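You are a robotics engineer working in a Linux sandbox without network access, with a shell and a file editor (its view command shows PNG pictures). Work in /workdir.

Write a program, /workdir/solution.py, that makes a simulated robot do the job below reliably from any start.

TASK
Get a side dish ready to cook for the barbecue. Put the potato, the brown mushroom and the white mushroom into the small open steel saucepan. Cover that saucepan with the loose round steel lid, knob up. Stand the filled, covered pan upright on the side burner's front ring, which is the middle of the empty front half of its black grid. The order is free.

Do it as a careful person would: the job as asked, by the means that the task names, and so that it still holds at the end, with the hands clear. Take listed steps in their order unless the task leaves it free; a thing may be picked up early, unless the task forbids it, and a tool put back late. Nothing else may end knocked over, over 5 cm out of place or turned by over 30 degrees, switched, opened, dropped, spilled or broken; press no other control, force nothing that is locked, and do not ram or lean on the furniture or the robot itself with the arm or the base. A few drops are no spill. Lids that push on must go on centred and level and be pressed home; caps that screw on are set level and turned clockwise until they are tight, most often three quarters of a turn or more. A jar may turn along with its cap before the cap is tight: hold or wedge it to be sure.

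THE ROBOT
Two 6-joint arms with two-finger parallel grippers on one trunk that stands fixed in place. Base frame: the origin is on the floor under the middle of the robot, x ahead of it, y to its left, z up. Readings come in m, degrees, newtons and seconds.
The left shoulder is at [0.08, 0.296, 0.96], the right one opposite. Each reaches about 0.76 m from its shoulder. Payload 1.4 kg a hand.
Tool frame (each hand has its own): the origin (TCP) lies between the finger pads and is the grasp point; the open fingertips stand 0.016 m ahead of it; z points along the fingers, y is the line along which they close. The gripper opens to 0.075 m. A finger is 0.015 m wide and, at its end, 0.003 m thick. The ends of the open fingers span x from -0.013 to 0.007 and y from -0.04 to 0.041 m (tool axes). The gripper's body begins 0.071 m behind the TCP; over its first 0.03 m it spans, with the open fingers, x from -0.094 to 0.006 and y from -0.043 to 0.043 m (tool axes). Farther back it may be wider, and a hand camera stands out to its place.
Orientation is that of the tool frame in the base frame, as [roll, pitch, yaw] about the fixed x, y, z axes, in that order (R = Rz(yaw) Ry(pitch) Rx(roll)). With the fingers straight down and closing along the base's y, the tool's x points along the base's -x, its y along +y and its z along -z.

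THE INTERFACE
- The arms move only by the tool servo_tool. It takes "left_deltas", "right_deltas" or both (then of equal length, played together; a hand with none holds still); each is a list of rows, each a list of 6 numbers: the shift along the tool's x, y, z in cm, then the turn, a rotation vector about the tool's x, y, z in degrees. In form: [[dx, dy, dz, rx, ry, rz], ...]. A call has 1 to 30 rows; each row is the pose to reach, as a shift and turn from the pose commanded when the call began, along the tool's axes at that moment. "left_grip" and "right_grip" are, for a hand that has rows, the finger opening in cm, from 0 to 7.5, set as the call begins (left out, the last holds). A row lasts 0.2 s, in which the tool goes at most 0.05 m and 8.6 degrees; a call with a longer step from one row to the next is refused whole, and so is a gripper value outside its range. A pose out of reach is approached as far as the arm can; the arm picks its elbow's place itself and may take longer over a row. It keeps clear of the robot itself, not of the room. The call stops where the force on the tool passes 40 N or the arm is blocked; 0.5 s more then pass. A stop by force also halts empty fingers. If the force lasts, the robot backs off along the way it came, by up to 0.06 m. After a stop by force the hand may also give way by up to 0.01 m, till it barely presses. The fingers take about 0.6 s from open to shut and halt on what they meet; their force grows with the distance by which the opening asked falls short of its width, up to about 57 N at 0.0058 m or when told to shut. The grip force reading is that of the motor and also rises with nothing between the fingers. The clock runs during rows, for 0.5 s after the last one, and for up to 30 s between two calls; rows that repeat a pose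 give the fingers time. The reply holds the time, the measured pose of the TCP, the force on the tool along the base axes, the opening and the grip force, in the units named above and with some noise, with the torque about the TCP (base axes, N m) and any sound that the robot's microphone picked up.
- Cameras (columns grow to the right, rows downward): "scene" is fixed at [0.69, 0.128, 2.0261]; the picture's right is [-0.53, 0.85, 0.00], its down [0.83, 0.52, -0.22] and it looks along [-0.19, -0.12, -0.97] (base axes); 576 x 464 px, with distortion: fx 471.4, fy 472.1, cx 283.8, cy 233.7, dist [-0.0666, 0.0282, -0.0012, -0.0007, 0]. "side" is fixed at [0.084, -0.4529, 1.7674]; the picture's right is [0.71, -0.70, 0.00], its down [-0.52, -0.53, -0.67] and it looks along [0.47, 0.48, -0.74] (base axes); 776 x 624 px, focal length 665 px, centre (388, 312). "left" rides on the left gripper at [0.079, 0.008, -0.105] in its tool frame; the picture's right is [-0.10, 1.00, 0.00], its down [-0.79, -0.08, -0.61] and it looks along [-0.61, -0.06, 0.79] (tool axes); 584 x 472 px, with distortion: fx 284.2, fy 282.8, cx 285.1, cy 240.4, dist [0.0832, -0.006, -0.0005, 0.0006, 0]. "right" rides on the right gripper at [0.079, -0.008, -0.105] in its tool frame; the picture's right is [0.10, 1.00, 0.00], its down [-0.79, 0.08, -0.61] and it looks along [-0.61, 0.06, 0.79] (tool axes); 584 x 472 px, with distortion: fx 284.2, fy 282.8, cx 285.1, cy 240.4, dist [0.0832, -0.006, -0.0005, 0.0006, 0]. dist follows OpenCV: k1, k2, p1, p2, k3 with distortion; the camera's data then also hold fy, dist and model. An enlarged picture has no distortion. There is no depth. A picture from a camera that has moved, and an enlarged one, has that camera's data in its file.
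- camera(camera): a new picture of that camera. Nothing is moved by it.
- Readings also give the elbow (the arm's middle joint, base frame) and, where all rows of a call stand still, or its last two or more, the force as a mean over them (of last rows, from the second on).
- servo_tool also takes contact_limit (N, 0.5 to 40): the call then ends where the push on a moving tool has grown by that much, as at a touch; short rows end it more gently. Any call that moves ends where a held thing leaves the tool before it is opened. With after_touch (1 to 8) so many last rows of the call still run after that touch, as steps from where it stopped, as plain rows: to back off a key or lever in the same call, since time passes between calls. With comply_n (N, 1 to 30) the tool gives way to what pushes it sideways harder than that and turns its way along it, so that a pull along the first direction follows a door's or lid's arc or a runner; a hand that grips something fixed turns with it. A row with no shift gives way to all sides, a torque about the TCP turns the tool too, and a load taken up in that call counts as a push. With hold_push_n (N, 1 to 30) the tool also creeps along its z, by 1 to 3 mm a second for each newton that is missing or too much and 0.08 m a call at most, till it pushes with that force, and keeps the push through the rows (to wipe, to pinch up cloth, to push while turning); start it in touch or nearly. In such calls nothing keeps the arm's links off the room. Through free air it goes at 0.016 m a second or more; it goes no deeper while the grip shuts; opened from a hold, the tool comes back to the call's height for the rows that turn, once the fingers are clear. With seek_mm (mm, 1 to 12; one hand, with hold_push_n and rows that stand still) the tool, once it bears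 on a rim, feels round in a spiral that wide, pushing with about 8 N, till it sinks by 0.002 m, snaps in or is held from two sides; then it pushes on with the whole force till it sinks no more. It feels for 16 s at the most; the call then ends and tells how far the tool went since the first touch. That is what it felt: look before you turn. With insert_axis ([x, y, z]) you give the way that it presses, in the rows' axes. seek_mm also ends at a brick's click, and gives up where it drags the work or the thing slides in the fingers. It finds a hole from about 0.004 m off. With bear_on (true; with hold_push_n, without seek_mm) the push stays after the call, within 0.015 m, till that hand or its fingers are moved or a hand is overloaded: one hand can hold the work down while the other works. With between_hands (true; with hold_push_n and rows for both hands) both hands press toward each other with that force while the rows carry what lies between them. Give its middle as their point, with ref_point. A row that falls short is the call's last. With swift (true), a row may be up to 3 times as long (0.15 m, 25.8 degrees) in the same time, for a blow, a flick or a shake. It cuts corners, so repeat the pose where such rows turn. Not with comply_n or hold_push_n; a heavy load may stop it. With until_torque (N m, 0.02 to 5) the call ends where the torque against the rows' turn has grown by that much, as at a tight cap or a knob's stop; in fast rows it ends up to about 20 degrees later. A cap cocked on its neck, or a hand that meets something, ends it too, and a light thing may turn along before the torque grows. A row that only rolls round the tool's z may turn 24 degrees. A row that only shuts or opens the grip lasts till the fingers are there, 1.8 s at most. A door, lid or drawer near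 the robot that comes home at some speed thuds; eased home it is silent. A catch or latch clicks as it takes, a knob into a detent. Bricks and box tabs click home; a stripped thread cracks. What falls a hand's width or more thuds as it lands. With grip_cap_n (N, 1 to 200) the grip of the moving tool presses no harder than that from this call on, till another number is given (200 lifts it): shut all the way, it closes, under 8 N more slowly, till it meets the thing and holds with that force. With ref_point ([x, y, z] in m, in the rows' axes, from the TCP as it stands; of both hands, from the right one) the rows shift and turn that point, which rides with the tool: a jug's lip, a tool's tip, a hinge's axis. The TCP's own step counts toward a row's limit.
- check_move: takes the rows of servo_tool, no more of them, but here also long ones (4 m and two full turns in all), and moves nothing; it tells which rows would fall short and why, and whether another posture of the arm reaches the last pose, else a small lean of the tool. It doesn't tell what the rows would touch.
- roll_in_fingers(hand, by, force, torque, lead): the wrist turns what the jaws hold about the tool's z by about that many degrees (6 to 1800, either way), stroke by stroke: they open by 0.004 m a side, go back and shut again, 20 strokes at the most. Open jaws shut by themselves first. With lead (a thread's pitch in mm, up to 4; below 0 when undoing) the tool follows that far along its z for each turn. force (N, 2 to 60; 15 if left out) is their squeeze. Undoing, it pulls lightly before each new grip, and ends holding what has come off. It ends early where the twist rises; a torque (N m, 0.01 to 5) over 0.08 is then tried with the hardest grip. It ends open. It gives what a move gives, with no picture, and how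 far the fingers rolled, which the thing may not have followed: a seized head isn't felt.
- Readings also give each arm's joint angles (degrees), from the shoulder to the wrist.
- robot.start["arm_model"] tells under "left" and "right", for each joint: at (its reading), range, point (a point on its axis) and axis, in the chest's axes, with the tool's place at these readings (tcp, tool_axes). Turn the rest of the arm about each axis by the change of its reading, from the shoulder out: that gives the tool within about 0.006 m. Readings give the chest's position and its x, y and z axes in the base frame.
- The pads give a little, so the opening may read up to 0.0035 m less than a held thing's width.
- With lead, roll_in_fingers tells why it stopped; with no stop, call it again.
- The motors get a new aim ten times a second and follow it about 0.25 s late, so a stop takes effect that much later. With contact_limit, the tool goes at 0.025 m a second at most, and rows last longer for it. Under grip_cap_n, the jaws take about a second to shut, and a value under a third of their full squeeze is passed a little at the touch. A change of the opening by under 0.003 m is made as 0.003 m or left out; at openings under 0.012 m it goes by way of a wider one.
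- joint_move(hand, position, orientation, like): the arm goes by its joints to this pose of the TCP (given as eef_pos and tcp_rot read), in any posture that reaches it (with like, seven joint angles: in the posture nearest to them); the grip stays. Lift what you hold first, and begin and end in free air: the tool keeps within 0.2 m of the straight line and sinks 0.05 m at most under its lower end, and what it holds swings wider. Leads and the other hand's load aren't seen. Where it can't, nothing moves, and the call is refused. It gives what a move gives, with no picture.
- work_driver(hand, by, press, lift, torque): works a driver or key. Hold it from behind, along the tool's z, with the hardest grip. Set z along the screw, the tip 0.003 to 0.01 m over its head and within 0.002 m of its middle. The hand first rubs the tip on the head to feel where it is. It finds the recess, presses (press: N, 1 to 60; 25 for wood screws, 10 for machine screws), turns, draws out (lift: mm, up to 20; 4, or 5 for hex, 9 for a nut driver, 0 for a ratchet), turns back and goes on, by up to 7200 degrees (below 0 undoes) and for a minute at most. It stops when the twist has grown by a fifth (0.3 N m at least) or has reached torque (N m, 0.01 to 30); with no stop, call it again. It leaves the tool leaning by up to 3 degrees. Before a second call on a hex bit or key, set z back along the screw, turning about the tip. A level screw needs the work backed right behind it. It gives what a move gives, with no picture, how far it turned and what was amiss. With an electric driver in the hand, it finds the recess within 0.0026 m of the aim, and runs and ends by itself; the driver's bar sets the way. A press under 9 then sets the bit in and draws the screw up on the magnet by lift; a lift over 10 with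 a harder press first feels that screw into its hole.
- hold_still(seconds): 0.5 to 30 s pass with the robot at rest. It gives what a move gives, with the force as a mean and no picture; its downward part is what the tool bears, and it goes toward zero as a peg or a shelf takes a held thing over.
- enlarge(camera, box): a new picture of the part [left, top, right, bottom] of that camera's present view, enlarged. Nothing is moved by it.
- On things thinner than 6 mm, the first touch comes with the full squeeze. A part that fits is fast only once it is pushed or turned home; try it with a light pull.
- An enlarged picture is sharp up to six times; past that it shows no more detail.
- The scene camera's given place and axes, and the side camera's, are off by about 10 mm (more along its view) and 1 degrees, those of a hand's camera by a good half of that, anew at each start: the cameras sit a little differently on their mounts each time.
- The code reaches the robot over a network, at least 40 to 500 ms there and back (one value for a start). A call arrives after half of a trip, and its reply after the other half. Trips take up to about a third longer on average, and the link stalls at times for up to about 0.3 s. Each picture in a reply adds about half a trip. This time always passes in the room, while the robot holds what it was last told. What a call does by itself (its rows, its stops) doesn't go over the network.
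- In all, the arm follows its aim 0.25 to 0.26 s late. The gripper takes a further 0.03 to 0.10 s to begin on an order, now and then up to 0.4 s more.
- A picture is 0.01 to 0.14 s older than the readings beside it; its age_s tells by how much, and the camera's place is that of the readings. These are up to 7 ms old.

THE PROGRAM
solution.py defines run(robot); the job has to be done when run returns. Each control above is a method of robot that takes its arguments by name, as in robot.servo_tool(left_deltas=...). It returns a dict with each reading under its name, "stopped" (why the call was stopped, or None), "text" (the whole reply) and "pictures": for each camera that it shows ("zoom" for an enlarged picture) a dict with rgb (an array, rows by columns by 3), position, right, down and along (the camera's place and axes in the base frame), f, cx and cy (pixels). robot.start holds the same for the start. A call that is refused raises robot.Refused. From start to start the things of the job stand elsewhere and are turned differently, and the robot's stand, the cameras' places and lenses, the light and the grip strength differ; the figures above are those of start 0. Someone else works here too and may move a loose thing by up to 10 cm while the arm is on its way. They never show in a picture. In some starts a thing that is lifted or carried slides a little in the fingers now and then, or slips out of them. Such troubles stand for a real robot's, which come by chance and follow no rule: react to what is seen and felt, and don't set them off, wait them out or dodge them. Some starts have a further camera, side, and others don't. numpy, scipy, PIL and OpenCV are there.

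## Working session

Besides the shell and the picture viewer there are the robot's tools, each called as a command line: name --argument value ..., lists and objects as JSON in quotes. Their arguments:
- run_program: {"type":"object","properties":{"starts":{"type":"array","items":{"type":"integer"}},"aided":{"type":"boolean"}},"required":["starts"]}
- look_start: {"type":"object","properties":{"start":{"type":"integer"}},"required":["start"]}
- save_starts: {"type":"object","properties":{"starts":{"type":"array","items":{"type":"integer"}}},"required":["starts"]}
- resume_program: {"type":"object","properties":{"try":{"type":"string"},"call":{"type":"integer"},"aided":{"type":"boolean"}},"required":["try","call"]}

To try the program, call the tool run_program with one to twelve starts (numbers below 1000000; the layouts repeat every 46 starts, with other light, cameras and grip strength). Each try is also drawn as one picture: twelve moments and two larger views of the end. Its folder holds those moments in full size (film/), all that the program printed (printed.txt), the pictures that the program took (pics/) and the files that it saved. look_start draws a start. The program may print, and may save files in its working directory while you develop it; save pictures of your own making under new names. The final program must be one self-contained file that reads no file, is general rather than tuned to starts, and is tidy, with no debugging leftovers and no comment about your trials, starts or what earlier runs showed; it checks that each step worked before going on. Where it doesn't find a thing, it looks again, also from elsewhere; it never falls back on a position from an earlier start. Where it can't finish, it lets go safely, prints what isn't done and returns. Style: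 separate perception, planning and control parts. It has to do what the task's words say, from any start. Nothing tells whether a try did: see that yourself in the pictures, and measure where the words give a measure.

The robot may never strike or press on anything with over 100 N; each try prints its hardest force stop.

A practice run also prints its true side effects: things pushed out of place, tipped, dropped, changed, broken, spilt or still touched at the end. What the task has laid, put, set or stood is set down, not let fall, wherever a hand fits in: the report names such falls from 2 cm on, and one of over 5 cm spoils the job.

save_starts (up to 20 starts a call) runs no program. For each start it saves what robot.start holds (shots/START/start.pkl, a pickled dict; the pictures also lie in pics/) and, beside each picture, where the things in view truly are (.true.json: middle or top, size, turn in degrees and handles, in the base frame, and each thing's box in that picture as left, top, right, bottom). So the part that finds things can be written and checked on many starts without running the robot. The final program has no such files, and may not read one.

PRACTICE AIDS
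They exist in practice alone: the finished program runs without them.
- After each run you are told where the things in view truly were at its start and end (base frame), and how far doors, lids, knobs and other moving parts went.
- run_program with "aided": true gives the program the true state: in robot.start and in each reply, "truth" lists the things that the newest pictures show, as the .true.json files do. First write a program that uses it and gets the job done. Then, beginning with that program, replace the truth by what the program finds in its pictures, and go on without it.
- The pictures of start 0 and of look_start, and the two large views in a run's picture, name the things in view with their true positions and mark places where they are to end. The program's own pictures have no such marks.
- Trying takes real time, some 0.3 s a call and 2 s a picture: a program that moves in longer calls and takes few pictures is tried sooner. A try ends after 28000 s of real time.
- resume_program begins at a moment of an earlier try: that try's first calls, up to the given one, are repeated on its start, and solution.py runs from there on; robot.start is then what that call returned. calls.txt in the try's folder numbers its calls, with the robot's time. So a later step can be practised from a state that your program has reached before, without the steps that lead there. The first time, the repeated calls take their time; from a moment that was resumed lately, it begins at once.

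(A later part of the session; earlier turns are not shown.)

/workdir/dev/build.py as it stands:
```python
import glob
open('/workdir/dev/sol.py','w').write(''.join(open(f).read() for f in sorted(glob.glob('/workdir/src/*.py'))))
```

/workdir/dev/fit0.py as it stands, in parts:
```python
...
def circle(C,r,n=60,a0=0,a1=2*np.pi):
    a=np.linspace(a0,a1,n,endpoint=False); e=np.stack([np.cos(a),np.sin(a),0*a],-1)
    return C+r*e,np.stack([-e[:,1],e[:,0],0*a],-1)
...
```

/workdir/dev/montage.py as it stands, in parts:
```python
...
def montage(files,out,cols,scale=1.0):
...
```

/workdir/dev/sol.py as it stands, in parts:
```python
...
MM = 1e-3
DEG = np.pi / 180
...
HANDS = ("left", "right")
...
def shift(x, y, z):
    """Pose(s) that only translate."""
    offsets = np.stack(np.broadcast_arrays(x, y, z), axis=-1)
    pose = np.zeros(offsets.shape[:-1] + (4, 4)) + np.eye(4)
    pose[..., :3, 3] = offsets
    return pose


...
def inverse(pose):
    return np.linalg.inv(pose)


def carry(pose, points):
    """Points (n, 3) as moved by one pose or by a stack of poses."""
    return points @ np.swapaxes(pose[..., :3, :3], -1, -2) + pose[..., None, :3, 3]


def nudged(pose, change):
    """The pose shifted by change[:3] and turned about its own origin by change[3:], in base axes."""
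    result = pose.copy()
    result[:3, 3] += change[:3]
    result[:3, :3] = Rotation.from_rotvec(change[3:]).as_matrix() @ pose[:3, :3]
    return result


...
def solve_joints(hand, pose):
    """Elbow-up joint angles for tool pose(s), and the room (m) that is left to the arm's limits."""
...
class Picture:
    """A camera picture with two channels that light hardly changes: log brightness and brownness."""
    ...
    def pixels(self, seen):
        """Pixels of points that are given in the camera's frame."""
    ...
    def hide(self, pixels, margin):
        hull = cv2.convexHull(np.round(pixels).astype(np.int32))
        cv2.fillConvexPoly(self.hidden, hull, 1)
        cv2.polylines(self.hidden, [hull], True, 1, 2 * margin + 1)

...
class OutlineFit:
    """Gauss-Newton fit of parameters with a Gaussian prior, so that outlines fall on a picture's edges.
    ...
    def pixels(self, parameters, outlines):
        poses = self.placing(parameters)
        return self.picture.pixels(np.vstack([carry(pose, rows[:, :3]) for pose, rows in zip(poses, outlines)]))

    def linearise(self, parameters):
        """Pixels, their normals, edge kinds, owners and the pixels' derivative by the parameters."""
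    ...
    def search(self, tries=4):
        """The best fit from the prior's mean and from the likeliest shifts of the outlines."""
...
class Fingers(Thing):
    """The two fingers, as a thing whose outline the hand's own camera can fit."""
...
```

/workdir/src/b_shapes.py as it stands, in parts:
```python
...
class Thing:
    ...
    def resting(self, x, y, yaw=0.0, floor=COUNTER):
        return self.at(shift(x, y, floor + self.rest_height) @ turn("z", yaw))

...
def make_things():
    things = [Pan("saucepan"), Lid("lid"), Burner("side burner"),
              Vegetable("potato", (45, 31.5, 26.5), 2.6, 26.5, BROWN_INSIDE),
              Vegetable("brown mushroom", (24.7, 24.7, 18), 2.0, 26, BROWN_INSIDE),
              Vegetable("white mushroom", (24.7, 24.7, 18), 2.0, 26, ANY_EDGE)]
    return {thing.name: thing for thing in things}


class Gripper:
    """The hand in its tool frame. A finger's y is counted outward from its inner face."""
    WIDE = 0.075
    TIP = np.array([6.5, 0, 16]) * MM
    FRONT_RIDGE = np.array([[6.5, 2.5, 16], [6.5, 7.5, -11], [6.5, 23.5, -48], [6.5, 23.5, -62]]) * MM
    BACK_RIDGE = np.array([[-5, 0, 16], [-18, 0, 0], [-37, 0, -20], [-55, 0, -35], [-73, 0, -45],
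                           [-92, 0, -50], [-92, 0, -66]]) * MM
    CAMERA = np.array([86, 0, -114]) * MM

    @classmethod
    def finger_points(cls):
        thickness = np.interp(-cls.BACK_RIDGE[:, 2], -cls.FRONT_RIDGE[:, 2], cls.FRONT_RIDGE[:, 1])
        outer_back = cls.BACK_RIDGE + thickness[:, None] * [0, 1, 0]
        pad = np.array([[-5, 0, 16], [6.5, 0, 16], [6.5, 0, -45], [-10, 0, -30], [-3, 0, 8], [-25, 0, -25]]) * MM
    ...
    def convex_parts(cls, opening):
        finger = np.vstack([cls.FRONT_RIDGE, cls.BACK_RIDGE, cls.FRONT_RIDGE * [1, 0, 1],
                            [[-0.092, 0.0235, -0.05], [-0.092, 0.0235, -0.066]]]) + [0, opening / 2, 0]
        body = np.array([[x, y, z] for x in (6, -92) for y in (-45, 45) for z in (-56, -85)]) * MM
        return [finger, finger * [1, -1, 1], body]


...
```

View /workdir/start0/pics/000_side.png

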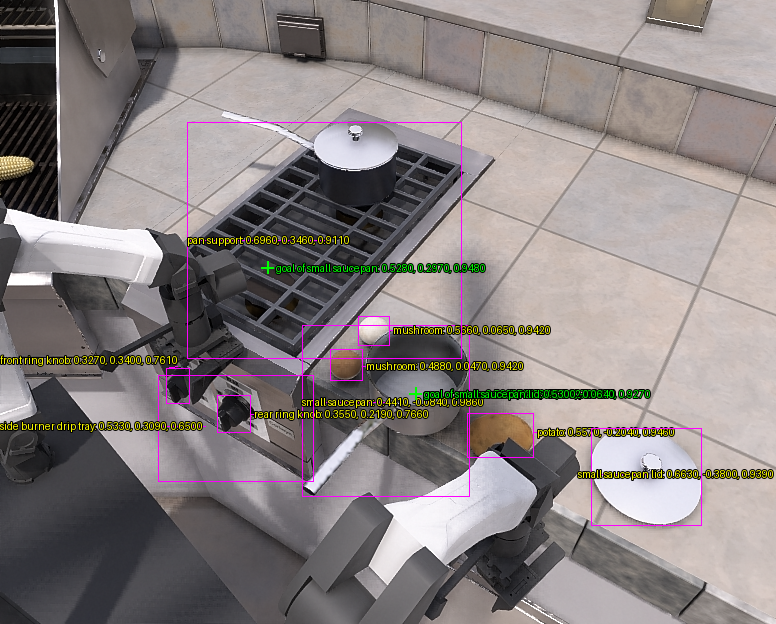

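View /workdir/start0/pics/000_scene.png

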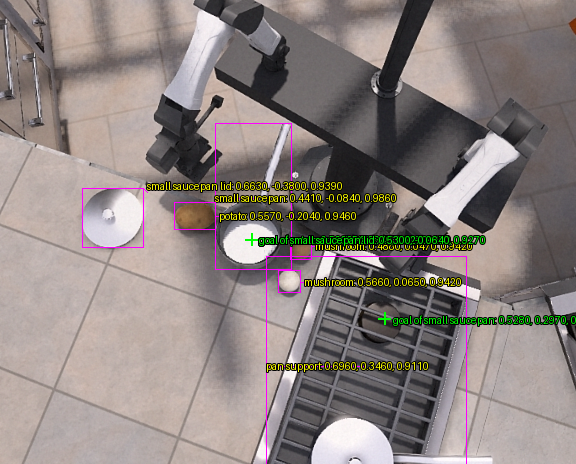

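```bash
cd /workdir && cat dev/fit0.py dev/fit1.py dev/fing1.py dev/montage.py; cat shots/0/pics/000_scene.true.json | head -c 3000; ls runs/006_start10 runs/006_start10/pics | head -80
```

```text
import sys,json; sys.path.insert(0,'/workdir/dev')
from lib import *
from montage import montage
from scipy.ndimage import map_coordinates
def adj(c,x,pivot=None):
    Q=Rot.from_rotvec(x[3:6],degrees=True).as_matrix(); c=dict(c)
    pv=c['position'] if pivot is None else pivot
    c['position']=pv+Q@(c['position']-pv)+np.array(x[:3])/1000
    for k in ['right','down','along']: c[k]=Q@c[k]
    return c
def circle(C,r,n=60,a0=0,a1=2*np.pi):
    a=np.linspace(a0,a1,n,endpoint=False); e=np.stack([np.cos(a),np.sin(a),0*a],-1)
    return C+r*e,np.stack([-e[:,1],e[:,0],0*a],-1)
def ellipsoid(C,ax,yaw,eye,n=40):
    A=rz(yaw)@np.diag(ax); e=np.linalg.solve(A,eye-C); d=np.linalg.norm(e); w=e/d
    u=np.cross(w,[.01,.02,1]); u/=np.linalg.norm(u); v=np.cross(w,u); a=np.linspace(0,2*np.pi,n,endpoint=False)[:,None]
    return C+(w/d+np.sqrt(1-1/d/d)*(np.cos(a)*u+np.sin(a)*v))@A.T,(-np.sin(a)*u+np.cos(a)*v)@A.T
def line(A,B,n): t=np.linspace(0,1,n)[:,None]; return A+(B-A)*t,(B-A)+0*t
def tube(A,B,r,eye,n,rz_=None):
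    P,T=line(A,B,n); s=np.cross(T,P-eye); s/=np.linalg.norm(s,axis=1)[:,None]
    if rz_ is not None: r=np.sqrt((r**2)*(1-s[:,2:]**2)+rz_**2*s[:,2:]**2)
    return np.r_[P+r*s,P-r*s],np.r_[T,T]
D=dict(rim_z=85,rim_r=72,body_r=69,lid_z=6,lid_r=74,m_z=27,m_r=24.5,m_h=17,h0=70,h1=112,h1r=150,h2=126,hw=8,hh=5,pa=45,pb=31,pc=26.5,pyaw=0,grid_f=285,grid_w=155)
def world(T,D,eye):
    out=[]; V=lambda p,z:np.array([p[0],p[1],.92+z/1000])
    for t in T:
        n=t['name']
        if n=='mushroom': out.append(ellipsoid(V(t['centre'],D['m_z']),np.array([D['m_r'],D['m_r'],D['m_h']])/1000,0,eye))
        if n=='potato': out.append(ellipsoid(V(t['centre'],26.5),np.array([D['pa'],D['pb'],D['pc']])/1000,t['yaw']+D['pyaw'],eye))
        if n=='small saucepan lid': out.append(circle(V(t['centre'],D['lid_z']),D['lid_r']/1000))
        if n=='small saucepan':
            e=rz(t['yaw'])[:,0]; c=np.array(t['centre'])-e*.093
            out.append(circle(V(c,D['rim_z']),D['rim_r']/1000))
            out.append(tube(V(c,15),V(c,75),D['body_r']/1000,eye,10))
            K=[V(c+e*.07,D['h0']),V(c+e*D['h1r']/1000,D['h1']),V(c+e*.257,D['h2'])]
            out.append(tube(K[0]*.8+K[1]*.2,K[1],D['hw']/1000,eye,12,D['hh']/1000)); out.append(tube(K[1],K[2],D['hw']/1000,eye,12,D['hh']/1000))
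    return np.concatenate([o[0] for o in out]),np.concatenate([o[1] for o in out])
def match(c,img,P,T,rng):
    u=project(c,P); t=project(c,P+T*1e-4)-u; t/=np.linalg.norm(t,axis=1)[:,None]+1e-12; n=np.c_[-t[:,1],t[:,0]]
    s=np.arange(-rng-1,rng+1.01,.5); S=u[:,None]+n[:,None]*s[None,:,None]-.5
    prof=sum(cv2.remap(img,(S[...,0]+k*t[:,None,0]).astype('f'),(S[...,1]+k*t[:,None,1]).astype('f'),cv2.INTER_LINEAR) for k in (-2,-1,0,1,2))/5
    g=np.linalg.norm(prof[:,4:]-prof[:,:-4],axis=2); s=s[2:-2]
    j=(np.sqrt(g)*np.exp(-.5*(s/rng)**2)).argmax(1); w=np.minimum(1,g[np.arange(len(j)),j]/.15)
    H,W=img.shape[:2]; w*=(u[:,0]>rng)&(u[:,0]<W-rng)&(u[:,1]>rng)&(u[:,1]<H-rng)&((P-c['position'])@c['along']>.03)
    if 'mask' in c: w*=c['mask'][np.clip(u[:,1],0,H-1).astype(int),np.clip(u[:,0],0,W-1).astype(int)]
    return u+n*s[j,None],n,w
def prep(c): return np.log(cv2.GaussianBlur(c['rgb'].astype('f'),(0,0),.8)+20)
def coarse(c,img,P,T,rng):
    u=project(c,P); t=project(c,P+T*1e-4)-u; t/=np.linalg.norm(t,axis=1)[:,None]+1e-12
    g=cv2.GaussianBlur(img,(0,0),2); gx=cv2.Sobel(g,-1,1,0)/8; gy=cv2.Sobel(g,-1,0,1)/8; H,W=g.shape[:2]
    best=(-1,)
    ok=((P-c['position'])@c['along']>.03)
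    for dy in range(-rng,rng+1,2):
      for dx in range(-rng,rng+1,2):
        x=(u[:,0]+dx).astype(int);y=(u[:,1]+dy).astype(int); m=ok&(x>=0)&(x<W)&(y>=0)&(y<H); x=x[m];y=y[m]
        a=np.linalg.norm(-gx[y,x]*t[m,1:]+gy[y,x]*t[m,:1],axis=1); b=np.linalg.norm(gx[y,x]*t[m,:1]+gy[y,x]*t[m,1:],axis=1)
        sc=((a-b)/(a+b+.03)*(c['mask'][y,x] if 'mask' in c else 1)).sum()
        if sc>best[0]: best=(sc,dx,dy)
    return best
def draw(c,P,scale=1):
    im=c['rgb'][...,::-1].copy()
    for u in project(c,P)[(P-c['position'])@c['along']>.03]:
        if abs(u).max()<5000: cv2.circle(im,(int(u[0]),int(u[1])),1,(0,255,0),-1)
    return im
from scipy.optimize import least_squares
if __name__=='__main__':
    L=pickle.load(open('runs/006_start10/log.pkl','rb')); T=L[0][2]['truth']
    Z=[o['pictures']['zoom'] for n,k,o in L if n=='enlarge'][:12]
    use=[0,1,2,3,4,6,7,8,9,10]; imgs={i:prep(Z[i]) for i in use}
    x=np.zeros(12+len(D)); keys=list(D)
    for k,i in enumerate([0,6]):
        _,dx,dy=coarse(Z[i],imgs[i],*world(T,D,Z[i]['position']),70); c=Z[i]
        x[6*k+3:6*k+6]=np.degrees((c['right']*dy-c['down']*dx)/c['f']); print(dx,dy)
    def st(x): return {k:D[k]+x[12+j] for j,k in enumerate(keys)},{i:adj(Z[i],x[:6] if i<6 else x[6:12]) for i in use}
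    for rng in [14,12,10,8,6,5,4,4]:
        d,C=st(x); M={i:match(C[i],imgs[i],*world(T,d,C[i]['position']),rng) for i in use}
        def res(x):
            d,C=st(x); r=[x[:12]/np.tile([10,10,15,1,1,1],2),x[12:]/8]
            for i in use:
                u,n,w=M[i]; r.append(w*((project(C[i],world(T,d,C[i]['position'])[0])-u)*n).sum(1)/(C[i]['f']/1000))
            return np.concatenate(r)
        x=least_squares(res,x,loss='soft_l1',f_scale=.5).x
    d,C=st(x); print(x[:12],{k:round(v,1) for k,v in d.items()})
    montage([draw(C[i],world(T,d,C[i]['position'])[0]) for i in [0,4,6,9]],'/tmp/m1.png',2)
    pickle.dump((x[:12],d),open('dev/cal10.pkl','wb'))
import sys; sys.path.insert(0,'/workdir/dev')
from fit0 import *
def superell(C,ax,yaw,eye,e=2.6,n=40):
    # occluding contour through the support function of a dense cloud
    a,b=np.meshgrid(np.linspace(0,2*np.pi,60),np.linspace(0,np.pi,31)); d=np.stack([np.cos(b),np.sin(b)*np.cos(a),np.sin(b)*np.sin(a)],-1).reshape(-1,3)
    d/= ((np.abs(d[:,0])**e+np.hypot(d[:,1],d[:,2])**e)**(1/e))[:,None]
    X=C+(d*ax)@rz(yaw).T; w=C-eye; w/=np.linalg.norm(w); u=np.cross(w,[.01,.02,1]); u/=np.linalg.norm(u); v=np.cross(w,u)
    Y=X-eye; p=np.c_[Y@u,Y@v]/(Y@w)[:,None]; t=np.linspace(0,2*np.pi,n,endpoint=False)
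    j=(p@np.array([np.cos(t),np.sin(t)])).argmax(0)
    return X[j],-np.sin(t)[:,None]*u+np.cos(t)[:,None]*v
D=dict(rim_z=86,rim_r=72,body_r=69,bot_r=66,lid_z=5,lid_r=74,m_z=25,m_r=24.7,m_h=18,h0=70,h1=108,h1r=150,h2=127,hw=8,hh=5,knob_r=14,knob_z=34)
def world(T,D,eye):
    out=[]; V=lambda p,z:np.array([p[0],p[1],.92+z/1000])
    for t in T:
        n=t['name']
        if n=='mushroom': out.append(ellipsoid(V(t['centre'],D['m_z']),np.array([D['m_r'],D['m_r'],D['m_h']])/1000,0,eye))
        if n=='potato': out.append(superell(V(t['centre'],26.5),np.array([45,31.5,26])/1000,t['yaw'],eye))
        if n=='small saucepan lid':
            a=np.arctan2(*(eye-t['centre'])[[1,0]]); out.append(circle(V(t['centre'],D['lid_z']),D['lid_r']/1000,40,a-2,a+2))
            out.append(tube(V(t['centre'],31),V(t['centre'],36),D['knob_r']/1000,eye,3))
        if n=='small saucepan':
            e=rz(t['yaw'])[:,0]; c=np.array(t['centre'])-e*.093; a=np.arctan2(*(eye-c)[[1,0]])
            out.append(circle(V(c,D['rim_z']),D['rim_r']/1000))
            out.append(circle(V(c,1.5),D['bot_r']/1000,20,a-.9,a+.9))
            out.append(tube(V(c,15),V(c,70),D['body_r']/1000,eye,10))
            K=[V(c+e*.07,D['h0']),V(c+e*D['h1r']/1000,D['h1']),V(c+e*.257,D['h2'])]
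            out.append(tube(K[0]*.8+K[1]*.2,K[1],D['hw']/1000,eye,12,D['hh']/1000)); out.append(tube(K[1],K[2],D['hw']/1000,eye,12,D['hh']/1000))
        if n=='pan support':
            R=rz(t['yaw']); c=V(t['centre'],27.5); K=[c+R@[a*.155,b*.285,0] for a,b in [(-1,-1),(1,-1),(1,1),(-1,1)]]
            for i in range(4): out.append(line(K[i],K[i-1],15))
    return np.concatenate([o[0] for o in out]),np.concatenate([o[1] for o in out])
def gmask(c,p,R):
    H,W=c['rgb'].shape[:2]; m=np.ones((H,W),np.uint8)
    for s in (-1,1):
        X=np.array([[x,s*y,z] for x,y,z in [(9,35,18),(9,43,18),(-6,35,18),(9,35,-52),(9,70,-52),(-92,35,-50),(-92,70,-50),(9,70,-66)]])/1000
        cv2.fillConvexPoly(m,cv2.convexHull(project(c,p+X@R.T).astype(np.int32)),0)
    X=np.array([[x,y,z] for x in (8,-92) for y in (-70,70) for z in (-52,-75)])/1000
    cv2.fillConvexPoly(m,cv2.convexHull(project(c,p+X@R.T).astype(np.int32)),0)
    return cv2.erode(m,np.ones((15,15)))
def views(L):
    V=[];last={}
    for n,k,o in L:
        last.update(o)
        if n in('camera','enlarge') and k['camera'] in ('left','right'):
            h=k['camera']; c=dict(list(o['pictures'].values())[0]); p=np.array(last[h+'_eef_pos']);R=Rot.from_euler('xyz',last[h+'_tcp_rot'],degrees=True).as_matrix()
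            c['mask']=gmask(c,p,R); c['img']=prep(c)
            if n=='camera': V.append(dict(h=h,p=p,R=R,q=ik(h,p,R)[0],pics=[c],x=np.zeros(6)))
            else: V[-1]['pics'].append(c)
    return V
def fit_view(v,T,d,x0=None):
    best=None
    c=v['pics'][0]
    starts=[x0] if x0 is not None else []
    if x0 is None:
      for roll in (-4,0,4):
        x=np.r_[0,0,0,c['along']*roll]; cc=adj(c,x,v['p']); sc,dx,dy=coarse(cc,c['img'],*world(T,d,cc['position']),30)
        w=np.degrees((c['right']*dy-c['down']*dx)/c['f']); x[3:]+=w; x[:3]=-np.cross(np.radians(w),c['position']-v['p'])*1000; starts.append(x)
    for x in starts:
        for rng in [10,8,6,5,4,3,3]:
            cc=adj(c,x,v['p']); P,Tn=world(T,d,cc['position']); u,n,w=match(cc,c['img'],P,Tn,rng)
            x=least_squares(lambda x:np.r_[x/[8,8,8,4,4,4],w*np.nan_to_num(((project(adj(c,x,v['p']),P)-u)*n).sum(1))],x,loss='cauchy',f_scale=rng/4).x
        r=np.nan_to_num(((project(adj(c,x,v['p']),P)-u)*n).sum(1)); sc=(w*(abs(r)<1)).sum()
        if best is None or sc>best[0]: best=(sc,x,(w>0).sum())
    return best
if __name__=='__main__':
    L=pickle.load(open(sys.argv[1]+'/log.pkl','rb')); T=L[0][2]['truth']; V=views(L)
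    for v in V:
        sc,v['x'],n=fit_view(v,T,D); print(v['h'],v['q'].round(0),v['x'].round(1),'tool',(v['R'].T@v['x'][3:]).round(1),int(sc),n)
    montage([draw(adj(v['pics'][0],v['x'],v['p']),world(T,D,adj(v['pics'][0],v['x'],v['p'])['position'])[0])[::-1,::-1].copy() for v in V[:20]],'/tmp/m1.png',5,.68)
    pickle.dump([v['x'] for v in V],open('/tmp/x.pkl','wb'))
import sys,pickle; sys.path.insert(0,'/workdir/dev')
from sol import *
from montage import montage
from scipy.optimize import least_squares
np.set_printoptions(precision=2,suppress=True,linewidth=160)
def rd(d,h):
    T=shift(*d[h+'_eef_pos']); T[:3,:3]=Rotation.from_euler('xyz',d[h+'_tcp_rot'],degrees=True).as_matrix(); return T
V=[]
for s in range(36):
    d=pickle.load(open(f'shots/{s}/start.pkl','rb'))
    for h in HANDS:
        pic=Picture(d['pictures'][h]); M=inverse(rd(d,h))@pic.pose
        f=OutlineFit(pic,[Fingers(.075)],lambda x,M=M:[inverse(nudged(M,x))],np.zeros(6),np.diag(np.r_[[5*MM]*3,[.5*DEG]*3]**2))
        V.append([f,f.search(),M])
for it in range(4):
    F0,B0=Gripper.FRONT_RIDGE.copy(),Gripper.BACK_RIDGE.copy()
    def setp(y):
        F,B=F0.copy(),B0.copy(); y=y*MM
        F[0,1]+=y[0];F[1,1:]+=y[1:3];F[2,1]+=y[3]; B[0,0]+=y[4];B[1:4,1]+=y[5:8]; Gripper.FRONT_RIDGE,Gripper.BACK_RIDGE=F,B
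    data=[]
    for f,r,M in V:
        if r.support[0]<.5: continue
        px,n,c,o,sl=f.linearise(r.parameters); off,tr=f.picture.nearest_edges(px,n,c,4); J=np.einsum('nk,nkp->np',n,sl)
        G=[]
        for e in np.eye(8):
            setp(e*.1); G.append(((f.linearise(r.parameters)[0]-px)*n).sum(1)/.1)
        setp(np.zeros(8)); w=tr/(1+off**2/2)
        data.append((J,np.array(G).T,off,w,r.parameters,f.precision))
    H=np.eye(8)/25;g=np.zeros(8)
    for J,G,off,w,x,Pr in data:
        A=J.T*w@J+Pr*4;Bm=J.T*w@G;a=J.T@(w*off)-4*Pr@x
        H+=G.T*w@G-Bm.T@np.linalg.solve(A,Bm); g+=G.T@(w*off)-Bm.T@np.linalg.solve(A,a)
    y=np.linalg.solve(H,g); setp(y)
    for v in V: v[1]=v[0].search()
    X=np.array([v[1].parameters/np.r_[[MM]*3,[DEG]*3] for v in V]); S=np.array([v[1].support[0] for v in V])
    print(len(data),y,X.mean(0),X.std(0),np.sort(S)[[0,1,2,3,5,10,36]])
print(Gripper.FRONT_RIDGE*1000,Gripper.BACK_RIDGE*1000)
def draw(f,r):
    im=(255*(f.picture.rgb[...,::-1]/255.)**.7).astype(np.uint8).copy()
    for u in f.linearise(r.parameters)[0]: cv2.circle(im,(int(round(u[0])),int(round(u[1]))),1,(0,255,0),-1)
    return im[160:440,40:560]
montage([draw(*V[i][:2]) for i in np.argsort(S)[[0,1,2,3,30,60]]],'/tmp/m1.png',3)
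import sys,cv2,numpy as np
def montage(files,out,cols,scale=1.0):
    ims=[cv2.imread(f) if isinstance(f,str) else f for f in files]
    ims=[cv2.resize(i,None,fx=scale,fy=scale,interpolation=cv2.INTER_AREA if scale<1 else cv2.INTER_CUBIC) for i in ims]
    h=max(i.shape[0] for i in ims); w=max(i.shape[1] for i in ims)
    rows=(len(ims)+cols-1)//cols
    M=np.zeros((rows*h,cols*w,3),np.uint8)
    for k,i in enumerate(ims):
        M[k//cols*h:k//cols*h+i.shape[0],k%cols*w:k%cols*w+i.shape[1]]=i
        if isinstance(files[k],str): cv2.putText(M,files[k][-34:],(k%cols*w+3,k//cols*h+14),0,0.45,(0,255,255),1)
    cv2.imwrite(out,M)
if __name__=='__main__':
    montage(sys.argv[4:],sys.argv[1],int(sys.argv[2]),float(sys.argv[3]))
{"time_s": 0.0, "things": [{"name": "mushroom", "centre": [0.488, 0.047, 0.942], "size": [0.05, 0.05, 0.044], "yaw": -45.0, "tilt": 0, "foot_top_z": [0.92, 0.964], "box": [290, 238, 311, 259]}, {"name": "small saucepan", "centre": [0.441, -0.084, 0.986], "size": [0.33, 0.144, 0.132], "yaw": -167.0, "tilt": 0, "foot_top_z": [0.92, 1.052], "handles": [[0.34, -0.108, 1.034]], "box": [215, 123, 291, 269]}, {"name": "mushroom", "centre": [0.566, 0.065, 0.942], "size": [0.05, 0.05, 0.044], "yaw": -45.0, "tilt": 0, "foot_top_z": [0.92, 0.964], "box": [278, 270, 300, 292]}, {"name": "potato", "centre": [0.557, -0.204, 0.946], "size": [0.091, 0.065, 0.053], "yaw": -45.0, "tilt": 0, "foot_top_z": [0.92, 0.973], "box": [174, 202, 215, 229]}, {"name": "small saucepan lid", "centre": [0.663, -0.38, 0.939], "size": [0.148, 0.148, 0.039], "yaw": -9.0, "tilt": 0, "foot_top_z": [0.92, 0.959], "handles": [[0.663, -0.38, 0.954]], "box": [82, 188, 143, 247]}, {"name": "front ring", "top": [0.528, 0.297, 0.948], "size": [0.2, 0.2], "yaw": -77.0}, {"name": "side burner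 igniter button", "centre": [0.355, 0.283, 0.828], "moves": "slides", "axis": [0.97, 0.22, 0.0], "now": -0.0, "shut_open": [0.0, 0.005]}, {"name": "rear ring knob", "centre": [0.355, 0.219, 0.766], "handles": [[0.342, 0.216, 0.766]], "moves": "turns", "axis": [-0.97, -0.22, 0.0], "pivot": [0.378, 0.224, 0.766], "now": 0.0, "shut_open": [0.0, 180.0]}, {"name": "front ring knob", "centre": [0.327, 0.34, 0.761], "handles": [[0.314, 0.337, 0.761]], "moves": "turns", "axis": [-0.97, -0.22, 0.0], "pivot": [0.35, 0.345, 0.761], "now": 0.0, "shut_open": [0.0, 180.0]}, {"name": "side burner drip tray", "centre": [0.533, 0.309, 0.65], "handles": [[0.361, 0.269, 0.632]], "moves": "slides", "axis": [-0.97, -0.22, 0.0], "now": 0.0, "shut_open": [0.0, 0.36]}, {"name": "pan support", "centre": [0.696, 0.346, 0.911], "size": [0.31, 0.57, 0.074], "yaw": -77.0, "tilt": 0, "foot_top_z": [0.874, 0.948], "box": [266, 256, 466, 475]}]}runs/006_start10:
calls.txt
film
film.png
log.pkl
pics
printed.txt
solution.py

runs/006_start10/pics:
000_left.json
000_left.png
000_right.json
000_right.png
000_scene.json
000_scene.png
000_side.json
000_side.png
008_zoom.json
008_zoom.png
009_zoom.json
009_zoom.png
010_zoom.json
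010_zoom.png
011_zoom.json
011_zoom.png
012_zoom.json
012_zoom.png
013_zoom.json
013_zoom.png
014_zoom.json
014_zoom.png
015_zoom.json
015_zoom.png
016_zoom.json
016_zoom.png
017_zoom.json
017_zoom.png
018_zoom.json
018_zoom.png
019_zoom.json
019_zoom.png
022_right.json
022_right.png
023_zoom.json
023_zoom.png
024_zoom.json
024_zoom.png
026_right.json
026_right.png
027_zoom.json
027_zoom.png
030_right.json
030_right.png
031_zoom.json
031_zoom.png
032_zoom.json
032_zoom.png
034_right.json
034_right.png
036_right.json
036_right.png
039_right.json
039_right.png
041_right.json
041_right.png
044_right.json
044_right.png
046_right.json
046_right.png
048_right.json
048_right.png
051_right.json
051_right.png
053_right.json
053_right.png
058_left.json
058_left.png
060_left.json
060_left.png
```

```bash
cd /workdir && python3 - <<'E'
import re
p='src/b_shapes.py'; s=open(p).read()
s=s.replace("[[6.5, 2.5, 16], [6.5, 7.5, -11], [6.5, 23.5, -48], [6.5, 23.5, -62]]","[[6.5, 3, 16], [6.5, 7.9, -11], [6.5, 23.5, -48], [6.5, 23.5, -62]]")
s=s.replace("[[-5, 0, 16], [-18, 0, 0], [-37, 0, -20], [-55, 0, -35], [-73, 0, -45],","[[-2.5, 0, 16], [-18, 0.4, 0], [-37, 1.8, -20], [-55, 3.7, -35], [-73, 0, -45],")
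open(p,'w').write(s)
E
python3 dev/build.py
cat > dev/util.py <<'E'
import sys,pickle; sys.path.insert(0,'/workdir/dev')
from sol import *
from montage import montage
np.set_printoptions(precision=2,suppress=True,linewidth=170)
U6=np.r_[[MM]*3,[DEG]*3]
def rd(d,h):
    T=shift(*d[h+'_eef_pos']); T[:3,:3]=Rotation.from_euler('xyz',d[h+'_tcp_rot'],degrees=True).as_matrix(); return T
def true_things(T):
    W=make_things(); out={}; ms=[t for t in T if t['name']=='mushroom']
    for t in T:
        n=t['name']
        if n=='potato': out[n]=W[n].resting(*t['centre'][:2],t['yaw']*DEG)
        if n=='small saucepan lid': out['lid']=W['lid'].resting(*t['centre'][:2])
        if n=='small saucepan':
            y=t['yaw']*DEG; out['saucepan']=W['saucepan'].resting(t['centre'][0]-.093*np.cos(y),t['centre'][1]-.093*np.sin(y),y)
        if n=='pan support': out['side burner']=W['side burner'].resting(*t['centre'][:2],(t['yaw']+90)*DEG)
    ms.sort(key=lambda t:t['centre'][0])
    for t,n in zip(ms,['brown mushroom','white mushroom']): out[n]=W[n].resting(*t['centre'][:2])
    return out
def dots(pic,px,gamma=1.0,col=(0,255,0),im=None):
    if im is None: im=(255*(pic.rgb[...,::-1]/255.)**gamma).astype(np.uint8).copy()
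    for u in px:
        if np.abs(u).max()<3000: cv2.circle(im,(int(round(u[0])),int(round(u[1]))),1,col,-1)
    return im
E
cat > dev/err1.py <<'E'
from util import *
L=pickle.load(open('runs/006_start10/log.pkl','rb')); W=true_things(L[0][2]['truth'])
V=[];last={}
for n,k,o in L:
    last.update(o)
    if n=='camera' and k['camera'] in HANDS:
        h=k['camera']; V.append(dict(h=h,pic=Picture(o['pictures'][h]),T=rd(last,h),q=np.array(last[h+'_joint angles'])[[0,1,3,4,5,6]] if h+'_joint angles' in last else None))
print([k for k in last])
ims=[]
for h in HANDS:
    X=[]
    for v in V:
        if v['h']!=h: continue
        M=inverse(v['T'])@v['pic'].pose; v['M']=M
        f=OutlineFit(v['pic'],[Fingers(.075)],lambda x,M=M:[inverse(nudged(M,x))],np.zeros(6),np.diag(np.r_[[5*MM]*3,[.5*DEG]*3]**2))
        r=f.search(); X.append(r.parameters); print(h,r.parameters/U6,r.support, np.sqrt(r.covariance.diagonal())/U6)
    mount=np.median(X,axis=0)
    for v in V:
        if v['h']!=h: continue
        pic=v['pic']; M=nudged(v['M'],mount); th=[t for n,t in W.items()]
        for part in Gripper.convex_parts(.075): pic.hide(pic.pixels(carry(inverse(M),part)),5)
        f=OutlineFit(pic,th,lambda x:[inverse(nudged(v['T'],x)@M)@t.pose for t in th],np.zeros(6),np.diag(np.r_[[8*MM]*3,[2.5*DEG]*3]**2))
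        r=f.search(); v['x']=r.parameters; v['C']=r.covariance; v['s']=r.score
        q=solve_joints(h,v['T'])[0]; v['q']=q
        print(h,(q/DEG).round(0),r.parameters/U6,round(r.score),np.sqrt(r.covariance.diagonal())/U6)
        ims.append(dots(pic,f.linearise(r.parameters)[0])[::-1,::-1].copy())
pickle.dump([{k:v[k] for k in ('h','T','q','x','C','s')} for v in V],open('/tmp/err.pkl','wb'))
montage(ims,'/tmp/m1.png',5,.6)
E
cd /workdir && time python3 dev/err1.py
```

```text
['stopped', 'text', 'clock', 'left_eef_pos', 'left_tcp_rot', 'left_ft_force', 'left_wrist_torque', 'left_gripper_width', 'left_grip_force', 'left_joint angles', 'left_elbow', 'right_eef_pos', 'right_tcp_rot', 'right_ft_force', 'right_wrist_torque', 'right_gripper_width', 'right_grip_force', 'right_joint angles', 'right_elbow', 'chest position', 'chest axes', 'truth', 'pictures', 'arm_model', "left joints allow a turn about the tool's z of", "right joints allow a turn about the tool's z of", '2.45 times; it has an f, cx and cy of its own', '4.73 times; it has an f, cx and cy of its own', '6.30 times; it has an f, cx and cy of its own', '7.34 times; it has an f, cx and cy of its own', '5.67 times; it has an f, cx and cy of its own', '1.69 times; it has an f, cx and cy of its own', '2.71 times; it has an f, cx and cy of its own', '5.35 times; it has an f, cx and cy of its own', '5.48 times; it has an f, cx and cy of its own', '7.35 times; it has an f, cx and cy of its own', '7.10 times; it has an f, cx and cy of its own', '1.81 times; it has an f, cx and cy of its own', 'taken', '2.64 times; it has an f, cx and cy of its own', '7.06 times; it has an f, cx and cy of its own', '4.20 times; it has an f, cx and cy of its own', '3.33 times; it has an f, cx and cy of its own', '5.38 times; it has an f,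 cx and cy of its own', '6.17 times; it has an f, cx and cy of its own', '2.79 times; it has an f, cx and cy of its own']
left [-6.64 -3.78  9.2  -0.   -0.02  0.15] [0.98] [0.48 1.05 0.82 0.3  0.32 0.38]
left [-6.62 -3.9   9.53  0.02  0.06  0.12] [0.94] [0.5  1.06 0.84 0.3  0.33 0.39]
left [-7.05 -4.02  9.54 -0.02  0.02  0.11] [0.99] [0.47 1.04 0.81 0.3  0.32 0.38]
left [-7.03 -3.87  9.83 -0.03  0.05  0.1 ] [0.97] [0.48 1.05 0.82 0.3  0.33 0.38]
left [-6.71 -3.62  9.6  -0.08  0.01  0.12] [0.95] [0.48 1.08 0.82 0.3  0.34 0.4 ]
left [-6.9  -4.19 10.13  0.03 -0.03  0.09] [0.93] [0.5  1.07 0.84 0.3  0.33 0.39]
left [-6.44 -4.54  9.89 -0.03  0.03  0.15] [0.9] [0.51 1.06 0.86 0.32 0.34 0.38]
left [-1.88 -1.51  2.26 -0.12 -0.01  0.15] [0.6] [0.72 1.2  1.22 0.38 0.4  0.42]
left [-6.8  -3.55  9.83 -0.03 -0.03  0.14] [0.98] [0.48 1.05 0.82 0.3  0.32 0.38]
left [-23.   8.  72.  65.  -4.   5.] [ 6.14  0.64 -3.22  0.92  0.51  0.06] 169 [1.3  0.79 1.   0.2  0.23 0.17]
left [-25.  10.  92.  42.  -4.   5.] [ 6.12  0.13 -1.93  1.08  1.18  0.11] 114 [0.91 0.85 0.87 0.29 0.23 0.28]
left [-25.  22.  63.  70.  -2.   5.] [ 4.29  2.47 -0.12  0.78  1.54 -0.19] 113 [0.99 1.07 1.2  0.36 0.25 0.28]
left [-29.  13.  69.  64.  -0.  45.] [ 4.65 -1.4  -8.83  1.03 -0.52 -0.16] 190 [1.13 0.68 1.06 0.18 0.34 0.16]
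left [-27.  16.  68.  60.  -1.  92.] [ 2.04 -1.3  -2.45  0.86  0.92  0.06] 162 [0.91 0.77 1.07 0.24 0.28 0.17]
left [-23.  11.  70.  65.  -4.   7.] [ 5.12 -1.26 -4.06  1.04  0.6  -0.18] 164 [1.19 0.75 0.95 0.2  0.23 0.17]
left [-20.  22.  57.  61.  -4. -41.] [-1.01 -0.38 -2.29  0.94 -0.34 -0.08] 131 [1.25 0.66 0.8  0.22 0.37 0.11]
left [-10.  13.  76.  52.  -9. -79.] [-0.44 -1.64 -5.77  1.64 -0.57  0.51] 78 [1.75 1.6  1.87 0.57 0.86 0.31]
left [-23.   9.  72.  65.  -4.   5.] [ 6.41  0.2  -3.99  0.82  0.65  0.02] 171 [1.23 0.76 0.96 0.2  0.23 0.17]
right [ 9.86 -2.2  -8.67 -0.12  0.12  0.13] [0.89] [0.76 1.22 1.18 0.33 0.39 0.4 ]
right [ 9.79 -2.32 -8.42 -0.12  0.17  0.09] [0.86] [0.77 1.22 1.22 0.32 0.39 0.42]
right [10.95 -2.63 -8.62 -0.13  0.13  0.11] [0.92] [0.72 1.2  1.15 0.32 0.38 0.4 ]
right [10.03 -2.35 -8.45 -0.09  0.16  0.12] [0.84] [0.77 1.22 1.24 0.32 0.38 0.41]
right [10.58 -2.4  -8.77 -0.02  0.12  0.09] [0.83] [0.75 1.22 1.24 0.33 0.39 0.4 ]
right [11.41 -2.34 -8.65 -0.07  0.15  0.08] [0.83] [0.78 1.23 1.22 0.33 0.39 0.41]
right [11.35 -1.95 -8.93 -0.08  0.1   0.08] [0.77] [0.83 1.24 1.33 0.36 0.41 0.41]
right [10.51 -2.43 -8.34 -0.12  0.15  0.11] [0.93] [0.75 1.22 1.15 0.32 0.38 0.4 ]
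right [ 9.97 -1.86 -8.74 -0.16  0.16  0.12] [0.96] [0.73 1.2  1.13 0.32 0.38 0.4 ]
right [10.05 -1.01 -8.52 -0.07  0.19  0.11] [0.95] [0.72 1.2  1.12 0.32 0.38 0.4 ]
right [ 9.95 -2.37 -8.9  -0.08  0.11  0.12] [0.95] [0.73 1.21 1.13 0.31 0.38 0.4 ]
right [ 9.82 -2.57 -8.73 -0.09  0.13  0.07] [0.94] [0.74 1.21 1.14 0.32 0.38 0.4 ]
right [-6. 25. 81. 23.  1. -1.] [ 1.05 -0.77 -7.5   0.    2.96 -0.6 ] 58 [1.11 2.25 1.14 0.39 0.71 1.05]
right [ -3.  13.  94.  36.  14. -18.] [-0.35 -1.86 -5.55 -0.57  1.65 -0.8 ] 96 [1.03 1.61 1.12 0.17 0.46 0.44]
right [ -4.  13.  77.  63.  31. -47.] [-0.37  4.25 -6.2  -1.82  1.53 -0.81] 120 [1.73 1.22 0.77 0.2  0.19 0.34]
right [  2.  14.  62.  68.  18. -22.] [ 4.64  1.73 -8.01 -1.34  2.67 -0.93] 155 [1.02 1.21 0.86 0.17 0.24 0.24]
right [ 16.  19.  62.  59.  -1. -44.] [ 1.86 -2.18 -6.35 -0.98  2.3  -1.34] 123 [1.1  0.83 0.75 0.18 0.26 0.2 ]
right [ 17.  20.  67.  54.  -1. -88.] [-0.4  -3.55 -9.08 -1.07  0.86 -0.91] 69 [2.72 1.37 1.87 0.47 0.87 0.59]
right [   9.   19.   76.   47.    4. -115.] [ 1.13 -0.39 -8.78 -1.3   2.33 -1.3 ] 67 [2.56 0.85 1.29 0.24 0.99 0.37]
right [ 6. 18. 58. 64.  3. -4.] [ 4.1   6.1  -7.03 -1.7   2.96 -1.37] 135 [1.09 1.12 1.06 0.17 0.33 0.23]
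right [-0. 28. 49. 64. 10. 33.] [ 2.97  1.42 -6.56 -0.95  2.94 -0.59] 84 [1.54 1.4  1.52 0.29 0.61 0.32]
right [ 1. 21. 66. 55.  9. 80.] [  4.69  -3.06 -10.32  -0.33   2.39  -1.32] 97 [1.71 1.36 1.81 0.51 0.7  0.28]
right [ 0. 14. 67. 58. -0.  1.] [ 2.28  0.61 -5.15 -0.66  3.24 -0.34] 110 [1.4  2.11 1.51 0.33 0.46 0.4 ]
right [ 6. 17. 58. 65.  2. -4.] [ 4.33  4.38 -6.24 -1.75  2.9  -1.72] 129 [1.17 1.26 1.2  0.18 0.35 0.26]
real	0m15.736s
user	0m15.602s
sys	0m0.264s
```

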